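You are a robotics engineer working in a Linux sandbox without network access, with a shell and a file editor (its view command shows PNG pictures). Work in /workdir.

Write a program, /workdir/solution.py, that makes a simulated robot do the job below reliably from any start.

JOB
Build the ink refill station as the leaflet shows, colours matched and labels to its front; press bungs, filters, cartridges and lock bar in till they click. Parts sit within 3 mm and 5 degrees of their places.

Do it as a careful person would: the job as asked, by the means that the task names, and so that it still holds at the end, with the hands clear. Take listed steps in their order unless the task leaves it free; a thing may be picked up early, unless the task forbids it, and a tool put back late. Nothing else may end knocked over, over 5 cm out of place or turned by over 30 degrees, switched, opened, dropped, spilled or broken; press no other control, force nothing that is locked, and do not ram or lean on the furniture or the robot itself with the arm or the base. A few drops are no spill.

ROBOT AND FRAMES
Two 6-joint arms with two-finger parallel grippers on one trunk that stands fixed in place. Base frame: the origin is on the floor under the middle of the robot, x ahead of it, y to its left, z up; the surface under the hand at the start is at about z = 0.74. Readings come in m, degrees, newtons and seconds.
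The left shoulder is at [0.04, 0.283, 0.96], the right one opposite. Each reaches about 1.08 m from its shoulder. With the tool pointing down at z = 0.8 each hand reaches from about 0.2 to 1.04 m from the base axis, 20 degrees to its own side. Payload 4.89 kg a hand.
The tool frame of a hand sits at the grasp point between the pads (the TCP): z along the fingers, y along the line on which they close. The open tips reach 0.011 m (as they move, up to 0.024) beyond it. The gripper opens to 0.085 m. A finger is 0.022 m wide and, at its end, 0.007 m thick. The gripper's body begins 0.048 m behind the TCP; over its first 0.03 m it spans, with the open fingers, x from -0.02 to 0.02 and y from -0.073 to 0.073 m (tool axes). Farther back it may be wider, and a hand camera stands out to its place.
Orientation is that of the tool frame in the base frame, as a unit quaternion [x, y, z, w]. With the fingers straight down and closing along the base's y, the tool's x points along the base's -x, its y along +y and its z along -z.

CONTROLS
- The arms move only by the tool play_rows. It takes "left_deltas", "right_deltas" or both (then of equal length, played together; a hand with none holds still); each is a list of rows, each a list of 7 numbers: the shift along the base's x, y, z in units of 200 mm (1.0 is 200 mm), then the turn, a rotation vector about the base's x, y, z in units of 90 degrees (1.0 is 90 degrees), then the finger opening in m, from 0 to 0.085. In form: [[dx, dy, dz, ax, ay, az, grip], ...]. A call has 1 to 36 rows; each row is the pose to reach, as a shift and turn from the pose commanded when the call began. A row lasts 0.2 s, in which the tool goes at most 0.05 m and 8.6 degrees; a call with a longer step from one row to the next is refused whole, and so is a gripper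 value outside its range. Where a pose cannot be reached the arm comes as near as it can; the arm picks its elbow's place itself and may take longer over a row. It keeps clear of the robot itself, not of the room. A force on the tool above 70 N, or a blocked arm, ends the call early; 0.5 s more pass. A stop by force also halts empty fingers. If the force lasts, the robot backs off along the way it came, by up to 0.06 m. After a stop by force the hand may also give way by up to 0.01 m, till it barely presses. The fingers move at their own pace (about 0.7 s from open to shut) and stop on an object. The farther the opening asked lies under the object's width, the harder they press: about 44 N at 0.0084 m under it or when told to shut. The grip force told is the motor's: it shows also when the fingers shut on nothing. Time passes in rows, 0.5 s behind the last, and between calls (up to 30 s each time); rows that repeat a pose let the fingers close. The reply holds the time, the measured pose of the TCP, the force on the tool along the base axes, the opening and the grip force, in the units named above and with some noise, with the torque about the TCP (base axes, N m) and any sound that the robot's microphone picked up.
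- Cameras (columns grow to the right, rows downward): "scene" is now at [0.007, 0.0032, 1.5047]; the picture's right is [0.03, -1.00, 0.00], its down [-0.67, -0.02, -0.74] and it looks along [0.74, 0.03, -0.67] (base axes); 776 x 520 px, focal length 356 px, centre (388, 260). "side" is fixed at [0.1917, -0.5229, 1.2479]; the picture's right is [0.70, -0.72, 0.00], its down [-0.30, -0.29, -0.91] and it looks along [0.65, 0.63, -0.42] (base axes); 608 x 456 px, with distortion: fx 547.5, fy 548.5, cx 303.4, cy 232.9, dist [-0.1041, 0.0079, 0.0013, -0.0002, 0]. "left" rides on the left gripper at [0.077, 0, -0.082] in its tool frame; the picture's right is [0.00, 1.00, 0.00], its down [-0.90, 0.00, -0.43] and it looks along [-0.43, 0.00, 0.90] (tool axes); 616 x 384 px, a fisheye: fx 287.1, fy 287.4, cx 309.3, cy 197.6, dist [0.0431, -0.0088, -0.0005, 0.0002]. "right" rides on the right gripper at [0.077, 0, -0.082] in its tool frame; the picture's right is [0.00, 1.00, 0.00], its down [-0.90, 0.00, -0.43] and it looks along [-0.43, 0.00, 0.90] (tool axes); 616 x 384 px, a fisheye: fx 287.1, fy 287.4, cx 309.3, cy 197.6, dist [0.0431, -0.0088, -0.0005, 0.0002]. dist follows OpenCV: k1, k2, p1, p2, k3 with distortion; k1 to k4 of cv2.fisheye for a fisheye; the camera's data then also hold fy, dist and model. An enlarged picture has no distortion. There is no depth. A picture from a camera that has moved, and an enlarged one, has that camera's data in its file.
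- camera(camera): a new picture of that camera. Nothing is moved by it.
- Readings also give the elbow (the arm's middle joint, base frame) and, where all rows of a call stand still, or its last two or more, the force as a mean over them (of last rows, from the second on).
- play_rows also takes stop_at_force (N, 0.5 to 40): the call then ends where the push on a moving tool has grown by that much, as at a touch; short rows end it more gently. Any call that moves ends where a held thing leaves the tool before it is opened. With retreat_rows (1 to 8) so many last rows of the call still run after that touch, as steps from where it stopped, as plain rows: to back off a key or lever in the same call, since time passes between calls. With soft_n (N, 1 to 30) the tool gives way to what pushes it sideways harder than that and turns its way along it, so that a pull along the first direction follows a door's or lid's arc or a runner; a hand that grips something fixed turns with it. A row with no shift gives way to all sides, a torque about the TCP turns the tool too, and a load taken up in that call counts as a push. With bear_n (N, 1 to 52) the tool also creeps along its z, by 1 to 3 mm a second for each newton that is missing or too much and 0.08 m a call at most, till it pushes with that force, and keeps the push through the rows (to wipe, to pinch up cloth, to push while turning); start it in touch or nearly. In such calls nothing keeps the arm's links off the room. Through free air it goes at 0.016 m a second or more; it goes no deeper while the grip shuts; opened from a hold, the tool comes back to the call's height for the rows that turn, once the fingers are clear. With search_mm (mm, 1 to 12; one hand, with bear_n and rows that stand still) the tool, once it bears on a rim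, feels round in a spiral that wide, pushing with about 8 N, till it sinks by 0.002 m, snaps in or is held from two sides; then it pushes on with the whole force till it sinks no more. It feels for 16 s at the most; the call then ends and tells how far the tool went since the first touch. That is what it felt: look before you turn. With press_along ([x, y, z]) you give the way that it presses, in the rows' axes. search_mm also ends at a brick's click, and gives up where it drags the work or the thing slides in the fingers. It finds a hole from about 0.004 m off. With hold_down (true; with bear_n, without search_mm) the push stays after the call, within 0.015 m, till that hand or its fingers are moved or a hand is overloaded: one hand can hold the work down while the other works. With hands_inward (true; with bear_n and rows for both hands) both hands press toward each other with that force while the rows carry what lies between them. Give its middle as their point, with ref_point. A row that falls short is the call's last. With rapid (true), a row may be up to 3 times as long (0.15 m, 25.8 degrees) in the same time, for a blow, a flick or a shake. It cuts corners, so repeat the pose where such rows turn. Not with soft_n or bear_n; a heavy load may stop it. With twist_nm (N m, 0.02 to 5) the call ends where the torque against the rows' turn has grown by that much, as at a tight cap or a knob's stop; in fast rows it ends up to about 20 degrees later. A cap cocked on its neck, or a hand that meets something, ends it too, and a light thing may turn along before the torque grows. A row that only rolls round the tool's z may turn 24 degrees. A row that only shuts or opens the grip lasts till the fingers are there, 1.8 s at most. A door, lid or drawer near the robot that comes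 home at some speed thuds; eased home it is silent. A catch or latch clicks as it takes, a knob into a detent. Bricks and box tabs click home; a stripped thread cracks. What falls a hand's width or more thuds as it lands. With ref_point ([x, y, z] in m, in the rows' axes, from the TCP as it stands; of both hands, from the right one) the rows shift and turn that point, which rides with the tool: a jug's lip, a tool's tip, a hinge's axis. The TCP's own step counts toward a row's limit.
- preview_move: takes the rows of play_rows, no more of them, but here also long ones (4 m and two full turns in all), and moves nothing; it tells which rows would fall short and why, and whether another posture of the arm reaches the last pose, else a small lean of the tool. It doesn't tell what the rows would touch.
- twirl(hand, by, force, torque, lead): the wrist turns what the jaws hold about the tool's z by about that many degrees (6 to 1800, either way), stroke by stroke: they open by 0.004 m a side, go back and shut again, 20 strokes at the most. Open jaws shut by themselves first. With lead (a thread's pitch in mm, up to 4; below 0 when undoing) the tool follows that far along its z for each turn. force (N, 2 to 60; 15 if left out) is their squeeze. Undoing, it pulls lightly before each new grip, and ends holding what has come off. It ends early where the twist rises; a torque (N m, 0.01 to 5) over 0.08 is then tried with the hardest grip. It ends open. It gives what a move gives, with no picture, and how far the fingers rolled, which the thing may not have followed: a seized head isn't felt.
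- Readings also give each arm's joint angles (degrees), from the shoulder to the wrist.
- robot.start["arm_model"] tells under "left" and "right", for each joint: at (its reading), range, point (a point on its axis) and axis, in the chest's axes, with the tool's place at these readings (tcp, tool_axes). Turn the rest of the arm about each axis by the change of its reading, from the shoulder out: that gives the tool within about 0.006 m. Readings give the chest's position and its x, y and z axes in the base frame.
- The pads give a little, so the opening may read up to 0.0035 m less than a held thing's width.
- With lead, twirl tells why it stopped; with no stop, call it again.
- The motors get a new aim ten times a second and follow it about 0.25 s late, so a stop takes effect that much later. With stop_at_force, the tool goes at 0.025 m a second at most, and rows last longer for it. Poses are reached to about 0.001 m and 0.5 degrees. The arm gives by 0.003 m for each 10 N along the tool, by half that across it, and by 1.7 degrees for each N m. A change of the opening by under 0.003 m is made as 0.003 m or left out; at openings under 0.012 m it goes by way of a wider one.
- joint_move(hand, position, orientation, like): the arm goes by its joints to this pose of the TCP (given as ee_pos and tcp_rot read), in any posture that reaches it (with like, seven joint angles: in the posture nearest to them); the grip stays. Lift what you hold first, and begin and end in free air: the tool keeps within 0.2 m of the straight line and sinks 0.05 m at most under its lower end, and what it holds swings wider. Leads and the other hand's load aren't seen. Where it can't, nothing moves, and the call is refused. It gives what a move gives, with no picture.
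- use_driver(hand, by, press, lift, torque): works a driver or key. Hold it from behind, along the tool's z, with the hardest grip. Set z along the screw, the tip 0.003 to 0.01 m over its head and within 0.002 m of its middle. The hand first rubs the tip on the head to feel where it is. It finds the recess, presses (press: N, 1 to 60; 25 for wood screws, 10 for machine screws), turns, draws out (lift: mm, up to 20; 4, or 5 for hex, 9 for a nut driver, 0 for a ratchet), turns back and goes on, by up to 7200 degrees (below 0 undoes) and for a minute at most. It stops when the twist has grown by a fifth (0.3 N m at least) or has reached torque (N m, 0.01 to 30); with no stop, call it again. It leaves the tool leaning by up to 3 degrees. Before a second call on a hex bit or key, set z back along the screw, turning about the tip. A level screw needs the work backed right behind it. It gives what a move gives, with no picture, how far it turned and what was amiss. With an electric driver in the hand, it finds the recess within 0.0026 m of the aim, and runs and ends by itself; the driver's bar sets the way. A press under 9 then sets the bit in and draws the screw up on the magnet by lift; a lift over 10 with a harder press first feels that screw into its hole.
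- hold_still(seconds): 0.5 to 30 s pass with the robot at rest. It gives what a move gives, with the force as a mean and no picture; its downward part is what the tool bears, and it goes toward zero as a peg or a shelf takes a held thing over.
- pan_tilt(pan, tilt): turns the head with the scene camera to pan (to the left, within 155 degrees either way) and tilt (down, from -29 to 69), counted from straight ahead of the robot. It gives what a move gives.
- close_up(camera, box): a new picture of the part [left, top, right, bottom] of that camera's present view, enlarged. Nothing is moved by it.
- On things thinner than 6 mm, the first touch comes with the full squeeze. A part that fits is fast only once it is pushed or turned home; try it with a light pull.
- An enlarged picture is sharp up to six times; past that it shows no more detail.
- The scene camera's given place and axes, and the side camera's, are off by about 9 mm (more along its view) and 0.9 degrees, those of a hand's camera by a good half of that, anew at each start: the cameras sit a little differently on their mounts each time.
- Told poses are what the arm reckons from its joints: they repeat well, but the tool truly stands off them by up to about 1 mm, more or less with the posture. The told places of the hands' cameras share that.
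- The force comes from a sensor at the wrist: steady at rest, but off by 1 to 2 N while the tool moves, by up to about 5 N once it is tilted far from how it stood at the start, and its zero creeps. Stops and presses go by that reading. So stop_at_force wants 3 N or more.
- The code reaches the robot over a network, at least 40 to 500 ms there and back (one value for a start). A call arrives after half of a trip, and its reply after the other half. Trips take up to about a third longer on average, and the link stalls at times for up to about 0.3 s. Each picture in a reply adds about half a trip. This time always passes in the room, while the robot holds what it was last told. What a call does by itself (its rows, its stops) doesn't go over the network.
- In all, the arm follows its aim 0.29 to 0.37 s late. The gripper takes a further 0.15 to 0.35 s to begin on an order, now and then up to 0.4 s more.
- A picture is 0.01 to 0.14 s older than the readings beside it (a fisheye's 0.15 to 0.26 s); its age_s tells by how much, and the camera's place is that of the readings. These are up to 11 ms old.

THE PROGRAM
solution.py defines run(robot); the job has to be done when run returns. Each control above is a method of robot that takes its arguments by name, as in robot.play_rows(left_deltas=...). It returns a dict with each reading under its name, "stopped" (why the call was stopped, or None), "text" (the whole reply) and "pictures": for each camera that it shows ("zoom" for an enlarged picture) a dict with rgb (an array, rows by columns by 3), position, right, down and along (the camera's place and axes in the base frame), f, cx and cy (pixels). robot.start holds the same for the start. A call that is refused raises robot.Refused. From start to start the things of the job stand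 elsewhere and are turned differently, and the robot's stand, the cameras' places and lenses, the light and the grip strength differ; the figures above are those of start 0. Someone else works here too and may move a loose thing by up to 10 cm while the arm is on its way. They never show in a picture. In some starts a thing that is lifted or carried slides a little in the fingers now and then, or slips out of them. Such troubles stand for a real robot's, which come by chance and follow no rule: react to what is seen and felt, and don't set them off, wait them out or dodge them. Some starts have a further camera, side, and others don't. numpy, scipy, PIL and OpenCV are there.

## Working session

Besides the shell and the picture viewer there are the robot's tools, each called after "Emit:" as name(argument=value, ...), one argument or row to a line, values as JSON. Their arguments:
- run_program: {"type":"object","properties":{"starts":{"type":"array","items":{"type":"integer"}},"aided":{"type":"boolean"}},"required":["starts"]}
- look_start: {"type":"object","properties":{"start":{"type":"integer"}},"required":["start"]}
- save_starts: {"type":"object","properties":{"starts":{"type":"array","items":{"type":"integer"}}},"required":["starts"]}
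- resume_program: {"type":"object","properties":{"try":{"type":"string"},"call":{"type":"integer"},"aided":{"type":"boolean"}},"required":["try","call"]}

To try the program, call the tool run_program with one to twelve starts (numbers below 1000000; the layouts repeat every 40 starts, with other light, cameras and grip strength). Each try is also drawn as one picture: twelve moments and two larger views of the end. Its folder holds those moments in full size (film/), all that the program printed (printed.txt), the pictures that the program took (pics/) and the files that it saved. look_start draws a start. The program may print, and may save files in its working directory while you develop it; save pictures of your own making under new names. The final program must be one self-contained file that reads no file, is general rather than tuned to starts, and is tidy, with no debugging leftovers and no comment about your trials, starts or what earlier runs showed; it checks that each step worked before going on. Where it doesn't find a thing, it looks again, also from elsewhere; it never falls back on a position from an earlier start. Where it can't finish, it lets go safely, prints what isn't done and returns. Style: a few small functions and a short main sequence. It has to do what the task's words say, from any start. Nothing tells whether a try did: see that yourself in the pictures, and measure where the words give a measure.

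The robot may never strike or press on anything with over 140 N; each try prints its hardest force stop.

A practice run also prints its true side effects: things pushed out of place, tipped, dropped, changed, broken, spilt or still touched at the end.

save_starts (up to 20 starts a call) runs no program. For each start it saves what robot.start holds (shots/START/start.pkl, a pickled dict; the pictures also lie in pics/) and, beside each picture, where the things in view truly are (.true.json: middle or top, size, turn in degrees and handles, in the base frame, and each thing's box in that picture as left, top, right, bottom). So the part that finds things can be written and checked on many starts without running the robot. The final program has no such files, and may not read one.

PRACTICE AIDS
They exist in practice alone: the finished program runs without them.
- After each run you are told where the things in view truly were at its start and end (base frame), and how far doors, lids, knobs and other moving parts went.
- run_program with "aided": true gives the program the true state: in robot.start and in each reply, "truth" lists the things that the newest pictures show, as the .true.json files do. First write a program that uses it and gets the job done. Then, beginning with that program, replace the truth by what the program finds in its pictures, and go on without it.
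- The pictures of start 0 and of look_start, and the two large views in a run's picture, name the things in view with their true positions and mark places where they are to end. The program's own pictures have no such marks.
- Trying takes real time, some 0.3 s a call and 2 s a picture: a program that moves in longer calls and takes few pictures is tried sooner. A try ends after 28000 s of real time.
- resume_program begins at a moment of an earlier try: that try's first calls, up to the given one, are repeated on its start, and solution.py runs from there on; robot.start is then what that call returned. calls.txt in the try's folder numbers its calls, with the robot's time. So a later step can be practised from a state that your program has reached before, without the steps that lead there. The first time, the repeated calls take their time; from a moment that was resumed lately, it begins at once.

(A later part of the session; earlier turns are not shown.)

Emit:
run_program(
  starts=[100,103,104,105,107,108,109,4,22,112,113,114],
)

```text
start 100: the program ran to its end; ended at 1008 s after 383 calls; force stops 0; side effects: none; picture: runs/012_start100/film.png
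truly, at the start (base frame, m): refill station base middle [0.952, 0.056, 0.779], turned -72.0 degrees; black ink tank middle [0.856, 0.328, 0.779], turned -84.0 degrees; cyan ink tank middle [0.747, 0.195, 0.779], turned -112.0 degrees; magenta ink tank middle [0.808, 0.409, 0.779], turned -75.0 degrees; yellow ink tank middle [0.765, 0.29, 0.779], turned -110.0 degrees; clear dust hood middle [0.955, 0.333, 0.772], turned -104.0 degrees; black rubber bung middle [0.886, -0.17, 0.758], turned -96.0 degrees; white air filter middle [0.926, -0.138, 0.76], turned -96.0 degrees; black refill cartridge middle [0.685, -0.172, 0.761], turned -68.0 degrees; cyan rubber bung middle [0.878, -0.242, 0.758], turned -96.0 degrees; white air filter middle [0.922, -0.174, 0.76], turned -96.0 degrees; cyan refill cartridge middle [0.77, -0.022, 0.761], turned -56.0 degrees; magenta rubber bung middle [0.89, -0.134, 0.758], turned -96.0 degrees; white air filter middle [0.918, -0.21, 0.76], turned -96.0 degrees; magenta refill cartridge middle [0.786, -0.117, 0.761], turned -117.0 degrees; yellow rubber bung middle [0.882, -0.206, 0.758], turned -96.0 degrees
truly, at the end (base frame, m): refill station base middle [0.693, 0.055, 0.779], turned -90.0 degrees; black ink tank middle [0.733, 0.106, 0.793], turned -91.0 degrees; cyan ink tank middle [0.733, 0.072, 0.793], turned -91.0 degrees; magenta ink tank middle [0.733, 0.037, 0.793], turned -91.0 degrees; yellow ink tank middle [0.733, 0.004, 0.793], turned -91.0 degrees; clear dust hood middle [0.733, 0.054, 0.84], turned -91.0 degrees; black rubber bung middle [0.721, 0.106, 0.834], turned -92.0 degrees; white air filter middle [0.747, 0.003, 0.837], turned -105.0 degrees; black refill cartridge middle [0.649, 0.106, 0.775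], turned -90.0 degrees; cyan rubber bung middle [0.721, 0.072, 0.834], turned -92.0 degrees; white air filter middle [0.747, 0.105, 0.837], turned -76.0 degrees; cyan refill cartridge middle [0.649, 0.072, 0.775], turned -91.0 degrees; magenta rubber bung middle [0.721, 0.038, 0.834], turned -107.0 degrees; white air filter middle [0.747, 0.071, 0.837], turned -91.0 degrees; magenta refill cartridge middle [0.649, 0.038, 0.775], turned -91.0 degrees; yellow rubber bung middle [0.721, 0.004, 0.834], turned -92.0 degrees
black cartridge: it slipped out of the fingers; trying again
magenta cartridge: it slipped out of the fingers; trying again
The station is built.

start 103: the program ran to its end; ended at 818 s after 338 calls; force stops 0; side effects: none; picture: runs/012_start103/film.png
truly, at the start (base frame, m): refill station base middle [0.954, 0.047, 0.779], turned -92.0 degrees; black ink tank middle [0.741, 0.222, 0.779], turned -108.0 degrees; cyan ink tank middle [0.717, 0.108, 0.779], turned -119.0 degrees; magenta ink tank middle [0.962, 0.446, 0.779], turned -99.0 degrees; yellow ink tank middle [0.854, 0.309, 0.779], turned -97.0 degrees; clear dust hood middle [0.962, 0.266, 0.772], turned -111.0 degrees; black rubber bung middle [0.892, -0.131, 0.758], turned -91.0 degrees; black refill cartridge middle [0.687, -0.229, 0.761], turned -97.0 degrees; cyan rubber bung middle [0.891, -0.203, 0.758], turned -91.0 degrees; white air filter middle [0.928, -0.132, 0.76], turned -91.0 degrees; cyan refill cartridge middle [0.805, -0.151, 0.761], turned -93.0 degrees; magenta rubber bung middle [0.893, -0.095, 0.758], turned -91.0 degrees; white air filter middle [0.928, -0.167, 0.76], turned -91.0 degrees; magenta refill cartridge middle [0.808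, -0.074, 0.761], turned -62.0 degrees; yellow rubber bung middle [0.892, -0.167, 0.758], turned -91.0 degrees; white air filter middle [0.927, -0.203, 0.76], turned -91.0 degrees
truly, at the end (base frame, m): refill station base middle [0.694, 0.054, 0.779], turned -90.0 degrees; black ink tank middle [0.734, 0.105, 0.793], turned -90.0 degrees; cyan ink tank middle [0.734, 0.071, 0.793], turned -90.0 degrees; magenta ink tank middle [0.734, 0.037, 0.793], turned -90.0 degrees; yellow ink tank middle [0.734, 0.003, 0.793], turned -90.0 degrees; clear dust hood middle [0.733, 0.054, 0.84], turned -90.0 degrees; black rubber bung middle [0.722, 0.105, 0.834], turned -88.0 degrees; white air filter middle [0.748, 0.003, 0.837], turned -89.0 degrees; black refill cartridge middle [0.65, 0.106, 0.775], turned -90.0 degrees; cyan rubber bung middle [0.722, 0.071, 0.834], turned -89.0 degrees; white air filter middle [0.748, 0.105, 0.837], turned -73.0 degrees; cyan refill cartridge middle [0.65, 0.072, 0.775], turned -90.0 degrees; magenta rubber bung middle [0.722, 0.037, 0.834], turned -91.0 degrees; white air filter middle [0.748, 0.037, 0.837], turned -89.0 degrees; magenta refill cartridge middle [0.65, 0.038, 0.775], turned -90.0 degrees; yellow rubber bung middle [0.722, 0.003, 0.834], turned -90.0 degrees
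The station is built.

start 104: the program ran to its end; ended at 1260 s after 329 calls; force stops 0; side effects: none; picture: runs/012_start104/film.png
truly, at the start (base frame, m): refill station base middle [0.876, 0.06, 0.779], turned -74.0 degrees; black ink tank middle [0.758, 0.271, 0.779], turned -103.0 degrees; cyan ink tank middle [0.879, 0.226, 0.779], turned -84.0 degrees; magenta ink tank middle [0.721, 0.388, 0.779], turned -59.0 degrees; yellow ink tank middle [0.873, 0.312, 0.779], turned -112.0 degrees; clear dust hood middle [0.996, 0.316, 0.772], turned -98.0 degrees; black rubber bung middle [0.909, -0.162, 0.758], turned -87.0 degrees; white air filter middle [0.943, -0.124, 0.76], turned -87.0 degrees; black refill cartridge middle [0.748, -0.137, 0.761], turned -95.0 degrees; cyan rubber bung middle [0.912, -0.234, 0.758], turned -87.0 degrees; white air filter middle [0.945, -0.16, 0.76], turned -87.0 degrees; cyan refill cartridge middle [0.831, -0.14, 0.761], turned -85.0 degrees; magenta rubber bung middle [0.907, -0.126, 0.758], turned -87.0 degrees; white air filter middle [0.946, -0.196, 0.76], turned -87.0 degrees; magenta refill cartridge middle [0.846, -0.079, 0.761], turned -90.0 degrees; yellow rubber bung middle [0.91, -0.198, 0.758], turned -87.0 degrees
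truly, at the end (base frame, m): refill station base middle [0.697, 0.055, 0.779], turned -90.0 degrees; black ink tank middle [0.737, 0.107, 0.793], turned -90.0 degrees; cyan ink tank middle [0.737, 0.072, 0.793], turned -90.0 degrees; magenta ink tank middle [0.737, 0.039, 0.793], turned -90.0 degrees; yellow ink tank middle [0.738, 0.005, 0.793], turned -90.0 degrees; clear dust hood middle [0.996, 0.316, 0.772], turned -98.0 degrees; black rubber bung middle [0.725, 0.107, 0.834], turned -90.0 degrees; white air filter middle [0.943, -0.123, 0.76], turned -86.0 degrees; black refill cartridge middle [0.748, -0.137, 0.761], turned -95.0 degrees; cyan rubber bung middle [0.725, 0.072, 0.834], turned -90.0 degrees; white air filter middle [0.945, -0.16, 0.76], turned -87.0 degrees; cyan refill cartridge middle [0.831, -0.14, 0.761], turned -85.0 degrees; magenta rubber bung middle [0.725, 0.039, 0.834], turned -90.0 degrees; white air filter middle [0.751, 0.107, 0.84], turned 115.0 degrees; magenta refill cartridge middle [0.846, -0.079, 0.761], turned -90.0 degrees; yellow rubber bung middle [0.726, 0.004, 0.834], turned -89.0 degrees
cyan tank: it slipped out of the fingers; trying again
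filter for black: it slipped out of the fingers; trying again
 File "solution.py", line 953, in persist
    self.seek(thing)
    ~~~~~~~~~^^^^^^^
  File "solution.py", line 1060, in new
    r=old(*a,**k)
  File "solution.py", line 773, in seek
    raise Failure(f'the {thing.name} is not to be found')
<run_path>.Failure: the filter for black is not to be found

start 105: the program ran to its end; ended at 842 s after 362 calls; force stops 0; side effects: none; picture: runs/012_start105/film.png
truly, at the start (base frame, m): refill station base middle [0.856, 0.046, 0.779], turned -99.0 degrees; black ink tank middle [0.747, 0.237, 0.779], turned -80.0 degrees; cyan ink tank middle [0.705, 0.118, 0.779], turned -102.0 degrees; magenta ink tank middle [0.787, 0.425, 0.779], turned -110.0 degrees; yellow ink tank middle [0.876, 0.242, 0.779], turned -69.0 degrees; clear dust hood middle [0.971, 0.303, 0.772], turned -101.0 degrees; black rubber bung middle [0.905, -0.171, 0.758], turned -90.0 degrees; white air filter middle [0.941, -0.135, 0.76], turned -90.0 degrees; black refill cartridge middle [0.778, -0.264, 0.761], turned -64.0 degrees; cyan rubber bung middle [0.905, -0.243, 0.758], turned -90.0 degrees; white air filter middle [0.941, -0.171, 0.76], turned -90.0 degrees; cyan refill cartridge middle [0.842, -0.143, 0.761], turned -60.0 degrees; magenta rubber bung middle [0.905, -0.135, 0.758], turned -90.0 degrees; white air filter middle [0.941, -0.207, 0.76], turned -90.0 degrees; magenta refill cartridge middle [0.685, 0.031, 0.761], turned -64.0 degrees; yellow rubber bung middle [0.905, -0.207, 0.758], turned -90.0 degrees
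truly, at the end (base frame, m): refill station base middle [0.698, 0.055, 0.779], turned -90.0 degrees; black ink tank middle [0.738, 0.106, 0.793], turned -90.0 degrees; cyan ink tank middle [0.738, 0.072, 0.793], turned -90.0 degrees; magenta ink tank middle [0.738, 0.038, 0.793], turned -90.0 degrees; yellow ink tank middle [0.738, 0.004, 0.793], turned -90.0 degrees; clear dust hood middle [0.738, 0.055, 0.84], turned -89.0 degrees; black rubber bung middle [0.726, 0.106, 0.834], turned -90.0 degrees; white air filter middle [0.752, 0.004, 0.837], turned -90.0 degrees; black refill cartridge middle [0.654, 0.106, 0.775], turned -90.0 degrees; cyan rubber bung middle [0.726, 0.072, 0.834], turned -91.0 degrees; white air filter middle [0.752, 0.072, 0.837], turned -90.0 degrees; cyan refill cartridge middle [0.654, 0.072, 0.775], turned -90.0 degrees; magenta rubber bung middle [0.726, 0.038, 0.834], turned -91.0 degrees; white air filter middle [0.752, 0.106, 0.837], turned -75.0 degrees; magenta refill cartridge middle [0.654, 0.038, 0.775], turned -90.0 degrees; yellow rubber bung middle [0.726, 0.004, 0.834], turned -90.0 degrees
cyan tank: it slipped out of the fingers; trying again
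hood: it slipped out of the fingers; trying again
The station is built.

start 107: the program ran to its end; ended at 937 s after 379 calls; force stops 0; side effects: none; picture: runs/012_start107/film.png
truly, at the start (base frame, m): refill station base middle [0.94, 0.08, 0.779], turned -94.0 degrees; black ink tank middle [0.731, 0.247, 0.779], turned -86.0 degrees; cyan ink tank middle [0.74, 0.131, 0.779], turned -114.0 degrees; magenta ink tank middle [0.906, 0.418, 0.779], turned -120.0 degrees; yellow ink tank middle [0.806, 0.26, 0.779], turned -84.0 degrees; clear dust hood middle [0.928, 0.282, 0.772], turned -96.0 degrees; black rubber bung middle [0.896, -0.159, 0.758], turned -103.0 degrees; white air filter middle [0.939, -0.131, 0.76], turned -103.0 degrees; black refill cartridge middle [0.777, -0.236, 0.761], turned -87.0 degrees; cyan rubber bung middle [0.88, -0.229, 0.758], turned -103.0 degrees; white air filter middle [0.931, -0.166, 0.76], turned -103.0 degrees; cyan refill cartridge middle [0.717, -0.111, 0.761], turned -59.0 degrees; magenta rubber bung middle [0.903, -0.123, 0.758], turned -103.0 degrees; white air filter middle [0.923, -0.201, 0.76], turned -103.0 degrees; magenta refill cartridge middle [0.76, -0.06, 0.761], turned -104.0 degrees; yellow rubber bung middle [0.888, -0.194, 0.758], turned -103.0 degrees
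truly, at the end (base frame, m): refill station base middle [0.699, 0.056, 0.779], turned -90.0 degrees; black ink tank middle [0.739, 0.107, 0.793], turned -90.0 degrees; cyan ink tank middle [0.739, 0.074, 0.793], turned -90.0 degrees; magenta ink tank middle [0.739, 0.039, 0.793], turned -90.0 degrees; yellow ink tank middle [0.739, 0.005, 0.793], turned -90.0 degrees; clear dust hood middle [0.739, 0.056, 0.84], turned -91.0 degrees; black rubber bung middle [0.727, 0.107, 0.835], turned -104.0 degrees; white air filter middle [0.753, 0.005, 0.837], turned -106.0 degrees; black refill cartridge middle [0.655, 0.108, 0.775], turned -90.0 degrees; cyan rubber bung middle [0.727, 0.074, 0.834], turned -107.0 degrees; white air filter middle [0.753, 0.074, 0.837], turned -120.0 degrees; cyan refill cartridge middle [0.655, 0.074, 0.775], turned -90.0 degrees; magenta rubber bung middle [0.727, 0.039, 0.835], turned -105.0 degrees; white air filter middle [0.753, 0.107, 0.837], turned -108.0 degrees; magenta refill cartridge middle [0.655, 0.04, 0.775], turned -90.0 degrees; yellow rubber bung middle [0.727, 0.005, 0.834], turned -107.0 degrees
cyan tank: it slipped out of the fingers; trying again
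yellow tank: the fingers did not get hold of it; trying again
hood: it slipped out of the fingers; trying again
The station is built.

start 108: the program ran to its end; ended at 758 s after 324 calls; force stops 0; side effects: none; picture: runs/012_start108/film.png
truly, at the start (base frame, m): refill station base middle [0.874, 0.058, 0.779], turned -95.0 degrees; black ink tank middle [0.824, 0.328, 0.779], turned -91.0 degrees; cyan ink tank middle [0.873, 0.208, 0.779], turned -77.0 degrees; magenta ink tank middle [0.851, 0.381, 0.779], turned -88.0 degrees; yellow ink tank middle [0.811, 0.269, 0.779], turned -86.0 degrees; clear dust hood middle [0.976, 0.336, 0.772], turned -96.0 degrees; black rubber bung middle [0.89, -0.173, 0.758], turned -96.0 degrees; white air filter middle [0.929, -0.141, 0.76], turned -96.0 degrees; black refill cartridge middle [0.724, -0.254, 0.761], turned -86.0 degrees; cyan rubber bung middle [0.883, -0.244, 0.758], turned -96.0 degrees; white air filter middle [0.926, -0.176, 0.76], turned -96.0 degrees; cyan refill cartridge middle [0.823, -0.144, 0.761], turned -113.0 degrees; magenta rubber bung middle [0.894, -0.137, 0.758], turned -96.0 degrees; white air filter middle [0.922, -0.212, 0.76], turned -96.0 degrees; magenta refill cartridge middle [0.731, 0.009, 0.761], turned -65.0 degrees; yellow rubber bung middle [0.886, -0.209, 0.758], turned -96.0 degrees
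truly, at the end (base frame, m): refill station base middle [0.697, 0.056, 0.779], turned -90.0 degrees; black ink tank middle [0.738, 0.107, 0.793], turned -90.0 degrees; cyan ink tank middle [0.737, 0.073, 0.793], turned -90.0 degrees; magenta ink tank middle [0.737, 0.038, 0.793], turned -91.0 degrees; yellow ink tank middle [0.737, 0.005, 0.793], turned -90.0 degrees; clear dust hood middle [0.737, 0.055, 0.84], turned -90.0 degrees; black rubber bung middle [0.726, 0.107, 0.834], turned -91.0 degrees; white air filter middle [0.751, 0.005, 0.837], turned -133.0 degrees; black refill cartridge middle [0.654, 0.107, 0.775], turned -90.0 degrees; cyan rubber bung middle [0.725, 0.073, 0.835], turned -88.0 degrees; white air filter middle [0.751, 0.073, 0.837], turned -90.0 degrees; cyan refill cartridge middle [0.653, 0.073, 0.775], turned -90.0 degrees; magenta rubber bung middle [0.725, 0.039, 0.834], turned -106.0 degrees; white air filter middle [0.752, 0.107, 0.837], turned -72.0 degrees; magenta refill cartridge middle [0.653, 0.039, 0.775], turned -90.0 degrees; yellow rubber bung middle [0.725, 0.005, 0.834], turned -90.0 degrees
The station is built.

start 109: the program ran to its end; ended at 1038 s after 392 calls; force stops 0; side effects: none; picture: runs/012_start109/film.png
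truly, at the start (base frame, m): refill station base middle [0.916, 0.06, 0.779], turned -79.0 degrees; black ink tank middle [0.763, 0.331, 0.779], turned -84.0 degrees; cyan ink tank middle [0.755, 0.195, 0.779], turned -72.0 degrees; magenta ink tank middle [0.729, 0.267, 0.779], turned -86.0 degrees; yellow ink tank middle [0.859, 0.307, 0.779], turned -80.0 degrees; clear dust hood middle [0.978, 0.341, 0.772], turned -93.0 degrees; black rubber bung middle [0.903, -0.175, 0.758], turned -85.0 degrees; white air filter middle [0.936, -0.136, 0.76], turned -85.0 degrees; black refill cartridge middle [0.717, -0.238, 0.761], turned -54.0 degrees; cyan rubber bung middle [0.909, -0.247, 0.758], turned -85.0 degrees; white air filter middle [0.939, -0.172, 0.76], turned -85.0 degrees; cyan refill cartridge middle [0.716, -0.056, 0.761], turned -80.0 degrees; magenta rubber bung middle [0.9, -0.139, 0.758], turned -85.0 degrees; white air filter middle [0.942, -0.208, 0.76], turned -85.0 degrees; magenta refill cartridge middle [0.739, -0.006, 0.761], turned -66.0 degrees; yellow rubber bung middle [0.906, -0.211, 0.758], turned -85.0 degrees
truly, at the end (base frame, m): refill station base middle [0.697, 0.056, 0.779], turned -90.0 degrees; black ink tank middle [0.737, 0.107, 0.793], turned -90.0 degrees; cyan ink tank middle [0.737, 0.073, 0.793], turned -90.0 degrees; magenta ink tank middle [0.737, 0.039, 0.793], turned -90.0 degrees; yellow ink tank middle [0.737, 0.005, 0.793], turned -90.0 degrees; clear dust hood middle [0.737, 0.056, 0.84], turned -90.0 degrees; black rubber bung middle [0.725, 0.107, 0.834], turned -89.0 degrees; white air filter middle [0.751, 0.005, 0.837], turned -63.0 degrees; black refill cartridge middle [0.653, 0.107, 0.775],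 turned -90.0 degrees; cyan rubber bung middle [0.725, 0.073, 0.834], turned -87.0 degrees; white air filter middle [0.751, 0.039, 0.837], turned -89.0 degrees; cyan refill cartridge middle [0.653, 0.073, 0.775], turned -90.0 degrees; magenta rubber bung middle [0.725, 0.039, 0.834], turned -79.0 degrees; white air filter middle [0.751, 0.107, 0.837], turned -73.0 degrees; magenta refill cartridge middle [0.653, 0.039, 0.775], turned -90.0 degrees; yellow rubber bung middle [0.725, 0.005, 0.834], turned -88.0 degrees
black tank: it is no longer where it was; trying again
cyan tank: it slipped out of the fingers; trying again
magenta tank: it slipped out of the fingers; trying again
magenta bung: it slipped out of the fingers; trying again
The station is built.

start 4: the program ran to its end; ended at 943 s after 387 calls; force stops 0; side effects: none; picture: runs/012_start4/film.png
truly, at the start (base frame, m): refill station base middle [0.943, 0.045, 0.779], turned -96.0 degrees; black ink tank middle [0.734, 0.226, 0.779], turned -73.0 degrees; cyan ink tank middle [0.916, 0.181, 0.779], turned -89.0 degrees; magenta ink tank middle [0.872, 0.368, 0.779], turned -66.0 degrees; yellow ink tank middle [0.775, 0.294, 0.779], turned -49.0 degrees; clear dust hood middle [0.95, 0.344, 0.772], turned -91.0 degrees; black rubber bung middle [0.882, -0.132, 0.758], turned -92.0 degrees; white air filter middle [0.919, -0.098, 0.76], turned -92.0 degrees; black refill cartridge middle [0.869, -0.277, 0.761], turned -59.0 degrees; cyan rubber bung middle [0.879, -0.204, 0.758], turned -92.0 degrees; white air filter middle [0.918, -0.134, 0.76], turned -92.0 degrees; cyan refill cartridge middle [0.706, -0.032, 0.761], turned -73.0 degrees; magenta rubber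 bung middle [0.883, -0.096, 0.758], turned -92.0 degrees; white air filter middle [0.917, -0.17, 0.76], turned -92.0 degrees; magenta refill cartridge middle [0.747, -0.091, 0.761], turned -114.0 degrees; yellow rubber bung middle [0.881, -0.168, 0.758], turned -92.0 degrees
truly, at the end (base frame, m): refill station base middle [0.7, 0.056, 0.779], turned -90.0 degrees; black ink tank middle [0.74, 0.107, 0.793], turned -90.0 degrees; cyan ink tank middle [0.74, 0.073, 0.793], turned -90.0 degrees; magenta ink tank middle [0.739, 0.039, 0.793], turned -90.0 degrees; yellow ink tank middle [0.739, 0.005, 0.793], turned -90.0 degrees; clear dust hood middle [0.739, 0.056, 0.84], turned -90.0 degrees; black rubber bung middle [0.728, 0.107, 0.834], turned -91.0 degrees; white air filter middle [0.753, 0.005, 0.837], turned -89.0 degrees; black refill cartridge middle [0.655, 0.107, 0.775], turned -90.0 degrees; cyan rubber bung middle [0.728, 0.073, 0.834], turned -91.0 degrees; white air filter middle [0.753, 0.039, 0.837], turned 97.0 degrees; cyan refill cartridge middle [0.656, 0.073, 0.775], turned -90.0 degrees; magenta rubber bung middle [0.727, 0.039, 0.834], turned -90.0 degrees; white air filter middle [0.754, 0.107, 0.837], turned -74.0 degrees; magenta refill cartridge middle [0.656, 0.039, 0.775], turned -89.0 degrees; yellow rubber bung middle [0.727, 0.005, 0.834], turned -88.0 degrees
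filter for magenta: it slipped out of the fingers; trying again
The station is built.

start 22: the program ran to its end; ended at 696 s after 332 calls; force stops 0; side effects: none; picture: runs/012_start22/film.png
truly, at the start (base frame, m): refill station base middle [0.909, 0.048, 0.779], turned -84.0 degrees; black ink tank middle [0.764, 0.277, 0.779], turned -103.0 degrees; cyan ink tank middle [0.741, 0.1, 0.779], turned -54.0 degrees; magenta ink tank middle [0.765, 0.4, 0.779], turned -116.0 degrees; yellow ink tank middle [0.87, 0.208, 0.779], turned -51.0 degrees; clear dust hood middle [0.959, 0.29, 0.772], turned -85.0 degrees; black rubber bung middle [0.899, -0.193, 0.758], turned -93.0 degrees; white air filter middle [0.937, -0.158, 0.76], turned -93.0 degrees; black refill cartridge middle [0.757, -0.119, 0.761], turned -51.0 degrees; cyan rubber bung middle [0.896, -0.265, 0.758], turned -93.0 degrees; white air filter middle [0.935, -0.194, 0.76], turned -93.0 degrees; cyan refill cartridge middle [0.738, -0.047, 0.761], turned -88.0 degrees; magenta rubber bung middle [0.901, -0.157, 0.758], turned -93.0 degrees; white air filter middle [0.934, -0.23, 0.76], turned -93.0 degrees; magenta refill cartridge middle [0.938, -0.088, 0.761], turned -109.0 degrees; yellow rubber bung middle [0.898, -0.229, 0.758], turned -93.0 degrees
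truly, at the end (base frame, m): refill station base middle [0.7, 0.055, 0.779], turned -89.0 degrees; black ink tank middle [0.74, 0.107, 0.793], turned -89.0 degrees; cyan ink tank middle [0.74, 0.072, 0.793], turned -90.0 degrees; magenta ink tank middle [0.74, 0.039, 0.793], turned -89.0 degrees; yellow ink tank middle [0.74, 0.005, 0.793], turned -89.0 degrees; clear dust hood middle [0.74, 0.056, 0.84], turned -89.0 degrees; black rubber bung middle [0.728, 0.107, 0.835], turned -89.0 degrees; white air filter middle [0.754, 0.005, 0.837], turned -89.0 degrees; black refill cartridge middle [0.655, 0.106, 0.775], turned -89.0 degrees; cyan rubber bung middle [0.728, 0.072, 0.834], turned -89.0 degrees; white air filter middle [0.754, 0.073, 0.837], turned -90.0 degrees; cyan refill cartridge middle [0.656, 0.072, 0.775], turned -89.0 degrees; magenta rubber bung middle [0.728, 0.039, 0.834], turned -89.0 degrees; white air filter middle [0.754, 0.107, 0.837], turned -75.0 degrees; magenta refill cartridge middle [0.656, 0.038, 0.775], turned -90.0 degrees; yellow rubber bung middle [0.728, 0.005, 0.834], turned -86.0 degrees
The station is built.

start 112: the program ran to its end; ended at 811 s after 351 calls; force stops 0; side effects: none; picture: runs/012_start112/film.png
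truly, at the start (base frame, m): refill station base middle [0.881, 0.046, 0.779], turned -96.0 degrees; black ink tank middle [0.765, 0.273, 0.779], turned -95.0 degrees; cyan ink tank middle [0.761, 0.195, 0.779], turned -73.0 degrees; magenta ink tank middle [0.801, 0.367, 0.779], turned -83.0 degrees; yellow ink tank middle [0.854, 0.312, 0.779], turned -95.0 degrees; clear dust hood middle [0.963, 0.262, 0.772], turned -105.0 degrees; black rubber bung middle [0.895, -0.164, 0.758], turned -90.0 degrees; black refill cartridge middle [0.81, -0.285, 0.761], turned -71.0 degrees; cyan rubber bung middle [0.894, -0.236, 0.758], turned -90.0 degrees; white air filter middle [0.931, -0.164, 0.76], turned -90.0 degrees; cyan refill cartridge middle [0.759, -0.137, 0.761], turned -92.0 degrees; magenta rubber bung middle [0.895, -0.128, 0.758], turned -90.0 degrees; white air filter middle [0.931, -0.2, 0.76], turned -90.0 degrees; magenta refill cartridge middle [0.747, -0.044, 0.761], turned -69.0 degrees; yellow rubber bung middle [0.895, -0.2, 0.758], turned -90.0 degrees; white air filter middle [0.93, -0.236, 0.76], turned -90.0 degrees
truly, at the end (base frame, m): refill station base middle [0.697, 0.056, 0.779], turned -89.0 degrees; black ink tank middle [0.736, 0.108, 0.793], turned -89.0 degrees; cyan ink tank middle [0.737, 0.073, 0.793], turned -89.0 degrees; magenta ink tank middle [0.737, 0.039, 0.793], turned -89.0 degrees; yellow ink tank middle [0.738, 0.005, 0.793], turned -89.0 degrees; clear dust hood middle [0.737, 0.056, 0.84], turned -89.0 degrees; black rubber bung middle [0.724, 0.107, 0.835], turned -89.0 degrees; white air filter middle [0.752, 0.005, 0.837], turned -90.0 degrees; black refill cartridge middle [0.652, 0.106, 0.775], turned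 -89.0 degrees; cyan rubber bung middle [0.725, 0.073, 0.834], turned -89.0 degrees; white air filter middle [0.751, 0.074, 0.837], turned -90.0 degrees; cyan refill cartridge middle [0.652, 0.072, 0.775], turned -88.0 degrees; magenta rubber bung middle [0.725, 0.039, 0.834], turned -90.0 degrees; white air filter middle [0.75, 0.108, 0.837], turned -74.0 degrees; magenta refill cartridge middle [0.653, 0.038, 0.775], turned -89.0 degrees; yellow rubber bung middle [0.726, 0.005, 0.834], turned -89.0 degrees
cyan tank: it did not go into its seat; trying again
black cartridge: the fingers did not get hold of it; trying again
The station is built.

start 113: the program ran to its end; ended at 885 s after 352 calls; force stops 0; side effects: none; picture: runs/012_start113/film.png
truly, at the start (base frame, m): refill station base middle [0.853, 0.05, 0.779], turned -107.0 degrees; black ink tank middle [0.756, 0.328, 0.779], turned -68.0 degrees; cyan ink tank middle [0.765, 0.223, 0.779], turned -126.0 degrees; magenta ink tank middle [0.834, 0.419, 0.779], turned -86.0 degrees; yellow ink tank middle [0.854, 0.29, 0.779], turned -82.0 degrees; clear dust hood middle [1.024, 0.297, 0.772], turned -97.0 degrees; black rubber bung middle [0.903, -0.175, 0.758], turned -94.0 degrees; white air filter middle [0.941, -0.141, 0.76], turned -94.0 degrees; black refill cartridge middle [0.84, -0.257, 0.761], turned -77.0 degrees; cyan rubber bung middle [0.898, -0.247, 0.758], turned -94.0 degrees; white air filter middle [0.939, -0.177, 0.76], turned -94.0 degrees; cyan refill cartridge middle [0.75, -0.103, 0.761], turned -91.0 degrees; magenta rubber bung middle [0.905, -0.139, 0.758], turned -94.0 degrees; white air filter middle [0.937, -0.213, 0.76], turned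 -94.0 degrees; magenta refill cartridge middle [0.814, -0.093, 0.761], turned -94.0 degrees; yellow rubber bung middle [0.901, -0.211, 0.758], turned -94.0 degrees
truly, at the end (base frame, m): refill station base middle [0.698, 0.056, 0.779], turned -90.0 degrees; black ink tank middle [0.739, 0.107, 0.793], turned -90.0 degrees; cyan ink tank middle [0.738, 0.073, 0.793], turned -91.0 degrees; magenta ink tank middle [0.738, 0.039, 0.793], turned -90.0 degrees; yellow ink tank middle [0.738, 0.005, 0.793], turned -90.0 degrees; clear dust hood middle [0.738, 0.056, 0.84], turned -90.0 degrees; black rubber bung middle [0.727, 0.107, 0.834], turned -110.0 degrees; white air filter middle [0.752, 0.005, 0.837], turned -105.0 degrees; black refill cartridge middle [0.654, 0.107, 0.775], turned -91.0 degrees; cyan rubber bung middle [0.726, 0.073, 0.834], turned -91.0 degrees; white air filter middle [0.752, 0.039, 0.837], turned -121.0 degrees; cyan refill cartridge middle [0.654, 0.073, 0.775], turned -91.0 degrees; magenta rubber bung middle [0.726, 0.039, 0.835], turned -103.0 degrees; white air filter middle [0.752, 0.073, 0.837], turned -90.0 degrees; magenta refill cartridge middle [0.654, 0.039, 0.775], turned -90.0 degrees; yellow rubber bung middle [0.726, 0.005, 0.835], turned -90.0 degrees
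cyan cartridge: it slipped out of the fingers; trying again
hood: it slipped out of the fingers; trying again
The station is built.

start 114: the program ran to its end; ended at 737 s after 307 calls; force stops 0; side effects: none; picture: runs/012_start114/film.png
truly, at the start (base frame, m): refill station base middle [0.876, 0.041, 0.779], turned -92.0 degrees; black ink tank middle [0.87, 0.334, 0.779], turned -114.0 degrees; cyan ink tank middle [0.748, 0.198, 0.779], turned -114.0 degrees; magenta ink tank middle [0.77, 0.295, 0.779], turned -110.0 degrees; yellow ink tank middle [0.866, 0.216, 0.779], turned -75.0 degrees; clear dust hood middle [0.973, 0.329, 0.772], turned -95.0 degrees; black rubber bung middle [0.903, -0.162, 0.758], turned -95.0 degrees; white air filter middle [0.942, -0.13, 0.76], turned -95.0 degrees; black refill cartridge middle [0.776, -0.278, 0.761], turned -59.0 degrees; cyan rubber bung middle [0.897, -0.234, 0.758], turned -95.0 degrees; white air filter middle [0.939, -0.166, 0.76], turned -95.0 degrees; cyan refill cartridge middle [0.735, -0.145, 0.761], turned -110.0 degrees; magenta rubber bung middle [0.906, -0.127, 0.758], turned -95.0 degrees; white air filter middle [0.936, -0.201, 0.76], turned -95.0 degrees; magenta refill cartridge middle [0.838, -0.083, 0.761], turned -87.0 degrees; yellow rubber bung middle [0.9, -0.198, 0.758], turned -95.0 degrees
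truly, at the end (base frame, m): refill station base middle [0.696, 0.055, 0.779], turned -90.0 degrees; black ink tank middle [0.736, 0.106, 0.793], turned -90.0 degrees; cyan ink tank middle [0.736, 0.072, 0.793], turned -90.0 degrees; magenta ink tank middle [0.736, 0.038, 0.793], turned -90.0 degrees; yellow ink tank middle [0.736, 0.004, 0.793], turned -90.0 degrees; clear dust hood middle [0.736, 0.054, 0.84], turned -90.0 degrees; black rubber bung middle [0.724, 0.106, 0.834], turned -106.0 degrees; white air filter middle [0.75, 0.004, 0.837], turned -104.0 degrees; black refill cartridge middle [0.652, 0.106, 0.775], turned -90.0 degrees; cyan rubber bung middle [0.724, 0.072, 0.834], turned -86.0 degrees; white air filter middle [0.75, 0.072, 0.837], turned -89.0 degrees; cyan refill cartridge middle [0.652, 0.072, 0.775], turned -90.0 degrees; magenta rubber bung middle [0.724, 0.038, 0.834], turned -105.0 degrees; white air filter middle [0.75, 0.106, 0.837], turned -73.0 degrees; magenta refill cartridge middle [0.652, 0.038, 0.775], turned -90.0 degrees; yellow rubber bung middle [0.724, 0.004, 0.834], turned -90.0 degrees
The station is built.
```

```bash
cd /workdir/runs && grep -n -B22 -A30 "SETBACK it slipped" 012_start104/log.txt | sed -n '54,130p' | cut -c1-220
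```

```text
--
203-   #173 t494 r n16 [ 908.9 -198.8  813.9] F [-0.1, 0.1, -0.9] w22.0  
204-  refit #174 yellow bung True 1.00/76 d [0.3 0.1 0.0 0.0 0.0 -0.5] now [-17.7 -17.9 9.0 0.0 0.0 -0.5]
205-   #175 t498 r n10 [ 909.  -198.8  783.4] F [-0.1, -0.1, -0.1] w22.0 {'stop_at_force': 10} 
206-   #176 t500 r n2 [ 909.  -198.8  783.5] F [0.2, 0.0, -0.5] w15.1  
207-   #177 t502 r n4 [ 909.2 -198.8  803.8] F [-0.2, -0.3, -1.4] w15.1  
208-   #178 t506 r n13 [723.    3.4 895.5] F [-0.1, -0.3, -0.4] w15.1  
209-  refit #179 base True 0.83/577 d [0.2 0.2 0.0 0.0 0.0 -0.0] now [698.0 53.8 740.0 0.0 0.0 0.4]
210-   #180 t509 r n7 [724.1   4.5 875.6] F [-0.4, 0.0, -0.3] w15.7 {'stop_at_force': 6} 
211-  refit #181 yellow tank True 0.82/139 d [0.4 -0.2 0.0 0.0 0.0 0.0] now [40.6 -50.9 14.0 0.0 0.0 0.4]
212-   #182 t514 r n17 [724.3   4.  859. ] F [-5.4, -0.9, 26.0] w15.7 {'stop_at_force': 34} {'heard': 'snap'}
213-   #183 t516 r n2 [724.6   3.6 859.1] F [-0.9, 1.0, 3.9] w15.7  
214-  push yellow bung 29 off [ 0.26 -0.02] short 0.2 True
215-   #184 t518 r n2 [724.6   3.6 859.1] F [0.1, 0.0, -0.1] w22.3  
216-   #185 t520 r n5 [724.3   3.3 897. ] F [-0.7, 0.1, -1.1] w22.3  
217-INSTALL ['filter for black'] real 1062 cpu 133
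218-  plan filter for black ('right', 18.0, '[945.5 -197.9 782.2 0.1 -5.0 2.5]', '[750.2 105.1 858.1 0.7 -5.0 15.4]', '(752 106 836 tilt 0 head 15)')
219-   #186 t525 r n16 [ 944.5 -197.6  813.3] F [-0.5, -0.2, -0.1] w25.2  
220-  refit #187 filter for black True 0.97/87 d [-0.0 0.2 0.0 0.0 0.0 -0.7] now [18.0 -17.8 9.0 0.0 0.0 -0.7]
221-   #188 t529 r n10 [ 945.3 -197.5  782.9] F [-0.1, 0.0, -0.1] w25.2 {'stop_at_force': 10} 
222-   #189 t530 r n2 [ 945.3 -197.4  783.1] F [-0.1, -0.4, -0.1] w18.0  
223-   #190 t532 r n4 [ 945.3 -197.3  803.4] F [0.0, -0.1, -0.5] w18.0  
224-   #191 t535 r n16 [ 918.  -154.7  895.6] F [0.3, -0.6, 0.2] w0.0  {'stopped': 'stopped in row 6 (right hand): the held thing left the tool; the commanded pose is now the meas', 'heard': 'thud'}
225:SETBACK it slipped out of the fingers
226-SEEK ['filter for black'] real 1085 cpu 134
227-   #192 t538 r n7 [ 890.1 -180.5  999.3] F [0.1, -1.0, -0.2] w85.3  
228-  search #193 filter for black (755 -318 749 tilt 90 head 144)
229-   #194 t555 r n16 [ 754.8 -276.6  865.4] F [2.0, 1.8, -0.2] w85.3  
230-   #196 t560 r n16 [ 713.9 -316.5  865.2] F [-0.1, 0.8, -1.6] w85.3  
231-   #198 t565 r n16 [ 754.1 -359.1  865. ] F [-1.7, -1.6, -0.2] w85.3  
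232-  search #195 filter for black (756 -318 749 tilt 90 head 144) (756 -318 749 tilt 90 head 144)
233-  found filter for black (756 -318 749 tilt 90 head 144) [0.84 0.89 0.63]
234-  plan filter for black None
235-SET_ASIDE ['filter for black'] real 1196 cpu 165
236-  plan filter for black None
237-  plan filter for black None
238-  plan filter for black ('right', 23.0, '[756.2 -317.4 769.4 -0.6 1.1 53.7]', '[619.3 -281.2 769.0 -0.0 -0.0 -30.0]', '(619 -281 749 tilt 90 head 60)')
239-   #200 t590 r n12 [ 756.2 -318.   800.4] F [0.1, -0.2, 0.2] w29.9  
240-  refit #201 filter for black True 0.86/110 d [0.7 0.6 0.1 0.9 -0.9 -0.0] now [765.7 -323.7 749.5 -58.7 -68.5 8.8]
241-   #202 t594 r n10 [ 756.  -316.5  770.7] F [0.0, -0.2, 0.1] w29.9 {'stop_at_force': 10} 
242-   #203 t596 r n2 [ 756.  -316.5  770.7] F [0.0, 0.0, 0.5] w23.2  
243-   #204 t598 r n4 [ 756.  -316.6  790.5] F [0.4, 0.1, -0.6] w23.2  
244-   #205 t603 r n19 [ 619.  -281.8  782.2] F [-0.4, -0.4, -0.5] w23.2  
245-   #206 t606 r n8 [ 618.9 -280.7  770.2] F [-0.6, 0.3, 2.7] w23.2 {'stop_at_force': 7} 
246-   #207 t607 r n2 [ 618.9 -280.8  770.2] F [-0.1, -0.2, 0.1] w23.2  
247-  push filter for black 2 off [-0.08  0.48] short -0.1 True
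248-   #208 t609 r n2 [ 618.7 -280.9  771.3] F [-0.3, 0.1, -0.1] w28.7  
249-   #209 t611 r n5 [ 618.5 -280.9  810.8] F [0.1, 0.3, 0.0] w28.7  
250-SEEK ['filter for black'] real 1254 cpu 166
251-   #210 t614 r n9 [ 574.1 -280.9  999.4] F [0.1, -0.2, -0.5] w85.3  
252-  search #211 filter for black (620 -283 749 tilt 90 head 60)
253-   #212 t628 r n16 [ 620.1 -241.5  865.1] F [1.9, 1.5, -0.2] w85.3  
254-   #214 t634 r n16 [ 578.9 -281.4  864.9] F [-0.8, 1.1, -1.7] w85.3  
255-   #216 t638 r n16 [ 618.6 -323.1  864.7] F [-2.2, -1.2, -0.5] w85.3  
```

```bash
cd /workdir/runs && grep -n -B20 -A26 "SETBACK" 012_start112/log.txt | cut -c1-240; grep -E "calib|pads" 012_start112/log.txt
```

```text
95-  refit #84 black tank True 0.75/184 d [-0.0 0.3 0.0 0.0 0.0 -0.0] now [40.2 51.4 14.0 0.0 0.0 -0.0]
96-INSTALL ['cyan tank'] real 376 cpu 33
97-  plan cyan tank ('left', 52.0, '[761.0 195.5 808.7 -0.0 -0.0 -73.6]', '[737.0 73.9 822.7 -0.0 -0.0 -89.9]', '(737 74 794 tilt 0 head 0)')
98-   #85 t185 l n14 [750.2 155.3 876.4] F [-0.3, -1.1, -0.4] w57.9  
99-   #86 t188 l n13 [761.2 195.  856.6] F [-0.3, -0.8, 0.5] w57.9  
100-  refit #87 cyan tank True 0.89/223 d [-0.3 -0.6 0.0 0.0 0.0 -0.1] now [760.8 194.8 740.0 0.0 0.0 16.3]
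101-   #88 t192 l n13 [761.6 194.1 810.4] F [0.2, -0.7, 0.3] w57.9 {'stop_at_force': 10} 
102-   #89 t194 l n2 [761.5 194.1 810.6] F [0.0, -0.7, 0.2] w51.9  
103-   #90 t195 l n4 [761.6 194.  830.4] F [-0.2, -0.1, -1.6] w51.9  
104-   #91 t198 l n9 [736.7  73.1 922.4] F [-0.4, 0.0, -1.6] w51.9  
105-  refit #92 base True 0.58/313 d [0.9 -0.1 0.0 0.0 0.0 0.1] now [697.7 56.7 740.0 0.0 0.0 0.2]
106-   #93 t202 l n16 [738.1  73.2 855.6] F [-0.3, -0.2, -0.6] w51.9 {'stop_at_force': 6} 
107-  refit #94 base True 0.57/249 d [-0.2 -0.6 0.0 0.0 0.0 -0.1] now [697.5 56.1 740.0 0.0 0.0 0.1]
108-   #95 t206 l n18 [737.9  72.3 831.1] F [-0.7, -0.1, 0.4] w51.9 {'stop_at_force': 10} {'stopped': 'stopped in row 17 (left hand): the force on the tool changed by as much as was asked; the comma'}
109-   #96 t208 l n2 [737.9  72.4 831.2] F [0.0, -0.1, 0.4] w51.9  
110-  push cyan tank 5 off [ 0. -0.] short 6.6 False
111-   #97 t225 l n2 [734.9  71.5 831.5] F [9.3, 10.3, 7.8] w52.5 {'bear_n': 10, 'search_mm': 5} {'the left tool went since the first touch': '[-0.0032, -0.001, 0.0004]'}
112-   #98 t226 l n6 [734.8  71.6 831.6] F [0.9, 0.5, 0.5] w52.5 {'stop_at_force': 10} {'stopped': 'stopped in row 5 (left hand): the force on the tool changed by as much as was asked; the comman'}
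113-   #99 t227 l n2 [734.9  71.6 831.5] F [-0.7, 1.1, 6.5] w52.5  
114-  push cyan tank 5 off [0.  0.1] short 6.9 False
115:SETBACK it did not go into its seat
116-   #100 t231 l n14 [738.7 238.2 819.7] F [0.2, -0.7, -0.6] w51.9  
117-   #101 t233 l n6 [739.4 238.1 817.6] F [-0.5, -0.1, -0.1] w51.9 {'stop_at_force': 7} {'stopped': 'stopped in row 5 (left hand): the force on the tool changed by as much as was asked; the comman'}
118-   #102 t234 l n2 [739.3 238.1 817.6] F [-0.2, 0.0, -0.4] w51.9  
119-  push cyan tank 2 off [ 0.11 -0.45] short 6.2 False
120-   #103 t235 l n2 [739.3 238.1 817.7] F [-0.7, 0.0, -0.5] w58.5  
121-   #104 t237 l n5 [737.9 238.  857.6] F [0.0, -0.1, -0.7] w58.5  
122-  plan cyan tank ('left', 52.0, '[738.9 239.4 809.5 1.8 -0.5 -87.5]', '[737.6 73.2 822.7 -0.0 -0.0 -89.9]', '(738 73 794 tilt 0 head 0)')
123-   #105 t239 l n6 [737.6 239.  858.4] F [-0.1, -0.6, 0.2] w57.9  
124-  refit #106 cyan tank True 0.85/212 d [1.1 0.7 -0.0 -0.0 -0.0 -0.4] now [741.7 241.2 740.8 0.8 -1.5 2.2]
125-   #107 t242 l n13 [740.5 239.4 810.5] F [-0.7, -0.5, -0.2] w57.9 {'stop_at_force': 10} 
126-   #108 t245 l n2 [740.6 239.4 810.7] F [-0.2, -0.2, 0.0] w51.9  
127-   #109 t246 l n4 [740.4 239.5 830.3] F [0.3, -0.2, -1.5] w51.9  
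128-   #110 t249 l n10 [738.2  72.6 923. ] F [-0.1, -0.4, -1.2] w51.9  
129-  refit #111 base True 0.61/309 d [-2.4 -0.5 0.0 0.0 0.0 0.8] now [695.1 55.6 740.0 0.0 0.0 0.8]
130-   #112 t253 l n17 [735.1  72.3 854.2] F [-0.6, -0.7, -0.8] w51.9 {'stop_at_force': 6} 
131-  refit #113 base True 0.59/249 d [1.0 0.1 0.0 0.0 0.0 0.0] now [696.0 55.8 740.0 0.0 0.0 0.8]
132-   #114 t258 l n18 [737.1  72.9 825.4] F [-0.9, 2.7, 6.1] w51.9 {'stop_at_force': 10} 
133-   #115 t259 l n2 [736.9  73.  825.4] F [2.5, 2.5, 0.4] w51.9  
134-  push cyan tank 5 off [0.66 0.53] short 1.5 False
135-   #116 t261 l n2 [736.9  73.  825.4] F [-0.2, -0.3, -0.3] w58.5  
136-   #117 t263 l n5 [736.4  72.3 864.9] F [-0.1, -0.3, -0.2] w58.5  
137-  refit #118 cyan tank True 0.74/148 d [0.5 0.0 0.0 0.0 0.0 -0.2] now [40.7 17.1 14.0 0.0 0.0 -0.2]
138-INSTALL ['magenta tank'] real 527 cpu 35
139-  plan magenta tank ('left', 52.0, '[801.2 367.4 808.7 -0.0 -0.0 -82.9]', '[736.5 39.3 822.7 -0.0 -0.0 -89.2]', '(736 39 794 tilt 0 head 1)')
140-   #119 t267 l n14 [800.7 367.  857.1] F [0.3, -1.0, 0.3] w58.5  
141-  refit #120 magenta tank True 0.86/222 d [0.2 -0.3 0.0 0.0 0.0 0.0] now [801.4 367.1 740.0 0.0 0.0 7.1]
--
292-   #244 t514 r n4 [ 929.9 -128.5  805.2] F [-0.6, 0.3, -0.6] w17.7  
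293-   #245 t517 r n12 [749.5   4.9 903.3] F [-0.2, 0.1, -0.2] w17.7  
294-  refit #246 base True 0.77/604 d [-0.0 0.1 0.0 0.0 0.0 -0.0] now [695.9 55.2 740.0 0.0 0.0 1.7]
295-   #247 t520 r n8 [749.6   5.9 877.2] F [-0.4, 0.4, -0.1] w17.7 {'stop_at_force': 6} 
296-  refit #248 yellow tank True 0.77/80 d [-0.2 -0.3 0.0 0.0 0.0 -0.2] now [40.0 -51.4 14.0 0.0 0.0 -0.7]
297-   #249 t524 r n16 [750.    6.  861.7] F [-3.7, -2.0, 25.5] w17.7 {'stop_at_force': 34} {'heard': 'snap'}
298-   #250 t525 r n2 [749.8   5.5 861.8] F [-0.8, 0.5, 4.1] w17.7  
299-  push filter for yellow 29 off [0.14 0.3 ] short 0.2 True
300-   #251 t527 r n2 [749.8   5.5 861.8] F [-0.7, 0.6, 0.1] w24.0  
301-   #252 t528 r n5 [749.5   5.4 900.4] F [0.0, 0.3, -0.3] w24.0  
302-INSTALL ['black cartridge'] real 1057 cpu 43
303-  plan black cartridge None
304-SET_ASIDE ['black cartridge'] real 1057 cpu 43
305-  plan black cartridge ('right', 16.0, '[1036.2 -107.8 788.8 -0.6 -35.0 -1.8]', '[760.5 -280.0 788.8 -0.0 -35.0 -0.0]', '(780 -280 761 tilt 0 head 180)')
306-   #253 t533 r n16 [1035.7 -108.   821.4] F [0.1, 1.2, -0.4] w24.0  
307-  refit #254 black cartridge True 0.50/75 d [0.6 -0.7 0.0 0.0 0.0 -2.5] now [1055.1 -107.7 740.0 0.0 0.0 175.7]
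308-   #255 t535 r n9 [1035.5 -106.   791.2] F [0.4, 1.6, -0.2] w24.0 {'stop_at_force': 10} 
309-   #256 t537 r n2 [1035.5 -106.   791.2] F [0.5, 1.5, -0.1] w0.0  
310-   #257 t538 r n2 [1035.5 -106.   791.2] F [0.4, 1.6, 0.1] w22.8  
311-   #258 t540 r n5 [1035.4 -105.9  831.4] F [0.1, 1.3, -0.8] w22.8  
312:SETBACK the fingers did not get hold of it
313-SEEK ['black cartridge'] real 1074 cpu 43
314-   #259 t543 r n10 [ 881.2 -107.8  996.7] F [-0.1, 0.0, -0.5] w84.9  
315-  search #260 black cartridge (814 -293 762 tilt 23 head 110) (1054 -92 762 tilt 23 head 178)
316-   #261 t577 r n16 [ 813.3 -247.   867.6] F [-0.1, 1.1, -0.1] w84.9  
317-   #263 t581 r n16 [ 767.1 -293.6  868. ] F [0.3, 1.0, -0.2] w84.9  
318-   #265 t585 r n16 [ 812.5 -340.2  867.4] F [-0.6, -1.4, -0.2] w84.9  
319-  search #262 black cartridge (809 -285 760 tilt 1 head 20) (810 -285 760 tilt 0 head -160)
320-  found black cartridge (809 -285 760 tilt 0 head 20) [0.96 0.99 0.75]
321-  plan black cartridge ('right', 44.0, '[809.4 -284.5 792.0 -0.0 -0.0 -70.3]', '[650.2 105.0 807.0 -0.0 -0.0 -88.3]', '(650 105 775 tilt 0 head 2)')
322-   #267 t619 r n14 [ 811.2 -309.7  847. ] F [-0.5, 0.0, -0.1] w50.7  
323-   #268 t623 r n13 [ 809.  -285.1  824.9] F [-0.6, 0.2, 0.1] w50.7  
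324-  refit #269 black cartridge True 0.98/76 d [0.1 -1.5 0.0 0.0 0.0 0.2] now [810.0 -285.8 739.0 0.0 0.0 19.9]
325-   #270 t626 r n9 [ 810.  -286.   795.3] F [-0.2, 0.0, 0.4] w50.7 {'stop_at_force': 10} 
326-   #271 t628 r n2 [ 810.1 -286.1  795.6] F [-0.2, 0.5, 2.6] w44.1  
327-   #272 t629 r n4 [ 809.9 -286.2  814.9] F [-0.1, -0.1, -0.6] w44.1  
328-   #273 t634 r n19 [649.5 105.1 922.6] F [0.0, -0.2, -0.4] w44.1  
329-  refit #274 base True 0.85/379 d [1.6 1.1 0.0 0.0 0.0 0.0] now [697.4 56.3 740.0 0.0 0.0 1.8]
330-   #275 t639 r n21 [651.9 105.9 832. ] F [-0.4, -0.4, 0.2] w44.1 {'stop_at_force': 6} 
331-  refit #276 base True 0.69/256 d [-0.1 -0.7 0.0 0.0 0.0 0.0] now [697.4 55.6 740.0 0.0 0.0 1.8]
332-   #277 t644 r n19 [651.3 104.9 809.2] F [-4.9, -3.6, 23.3] w44.1 {'stop_at_force': 34} {'heard': 'snap'}
333-   #278 t645 r n2 [651.3 104.9 809.3] F [-0.4, -0.2, 4.3] w44.1  
334-  push black cartridge 29 off [-0.08 -0.17] short -1.4 True
335-   #279 t647 r n2 [651.2 104.8 809.3] F [-0.5, 0.3, 0.0] w49.5  
336-   #280 t649 r n5 [651.4 104.8 847.3] F [-0.4, 0.0, -0.6] w50.1  
337-INSTALL ['cyan cartridge'] real 1466 cpu 182
338-  plan cyan cartridge ('right', 16.0, '[758.5 -137.2 790.4 -0.0 -0.0 -1.4]', '[652.8 71.3 804.4 0.0 -0.0 1.8]', '(653 71 775 tilt 0 head 2)')
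  pads [1.4 -2.5 -2.5 0.1 -0.2 0.0] 0.77
  calib right [ 0.52 -2.25 -2.77  0.25  0.21 -0.22] dz -3.11 [880.1 46.1 740.0 0.0 0.0 -5.1]
  pads [2.8 -0.6 4.7 -0.1 -0.7 -0.3] 0.81
  calib left [ 3.28 -0.76  4.85 -0.16 -0.81 -0.11] dz -0.78 [880.5 46.5 740.0 0.0 0.0 -6.1]
```

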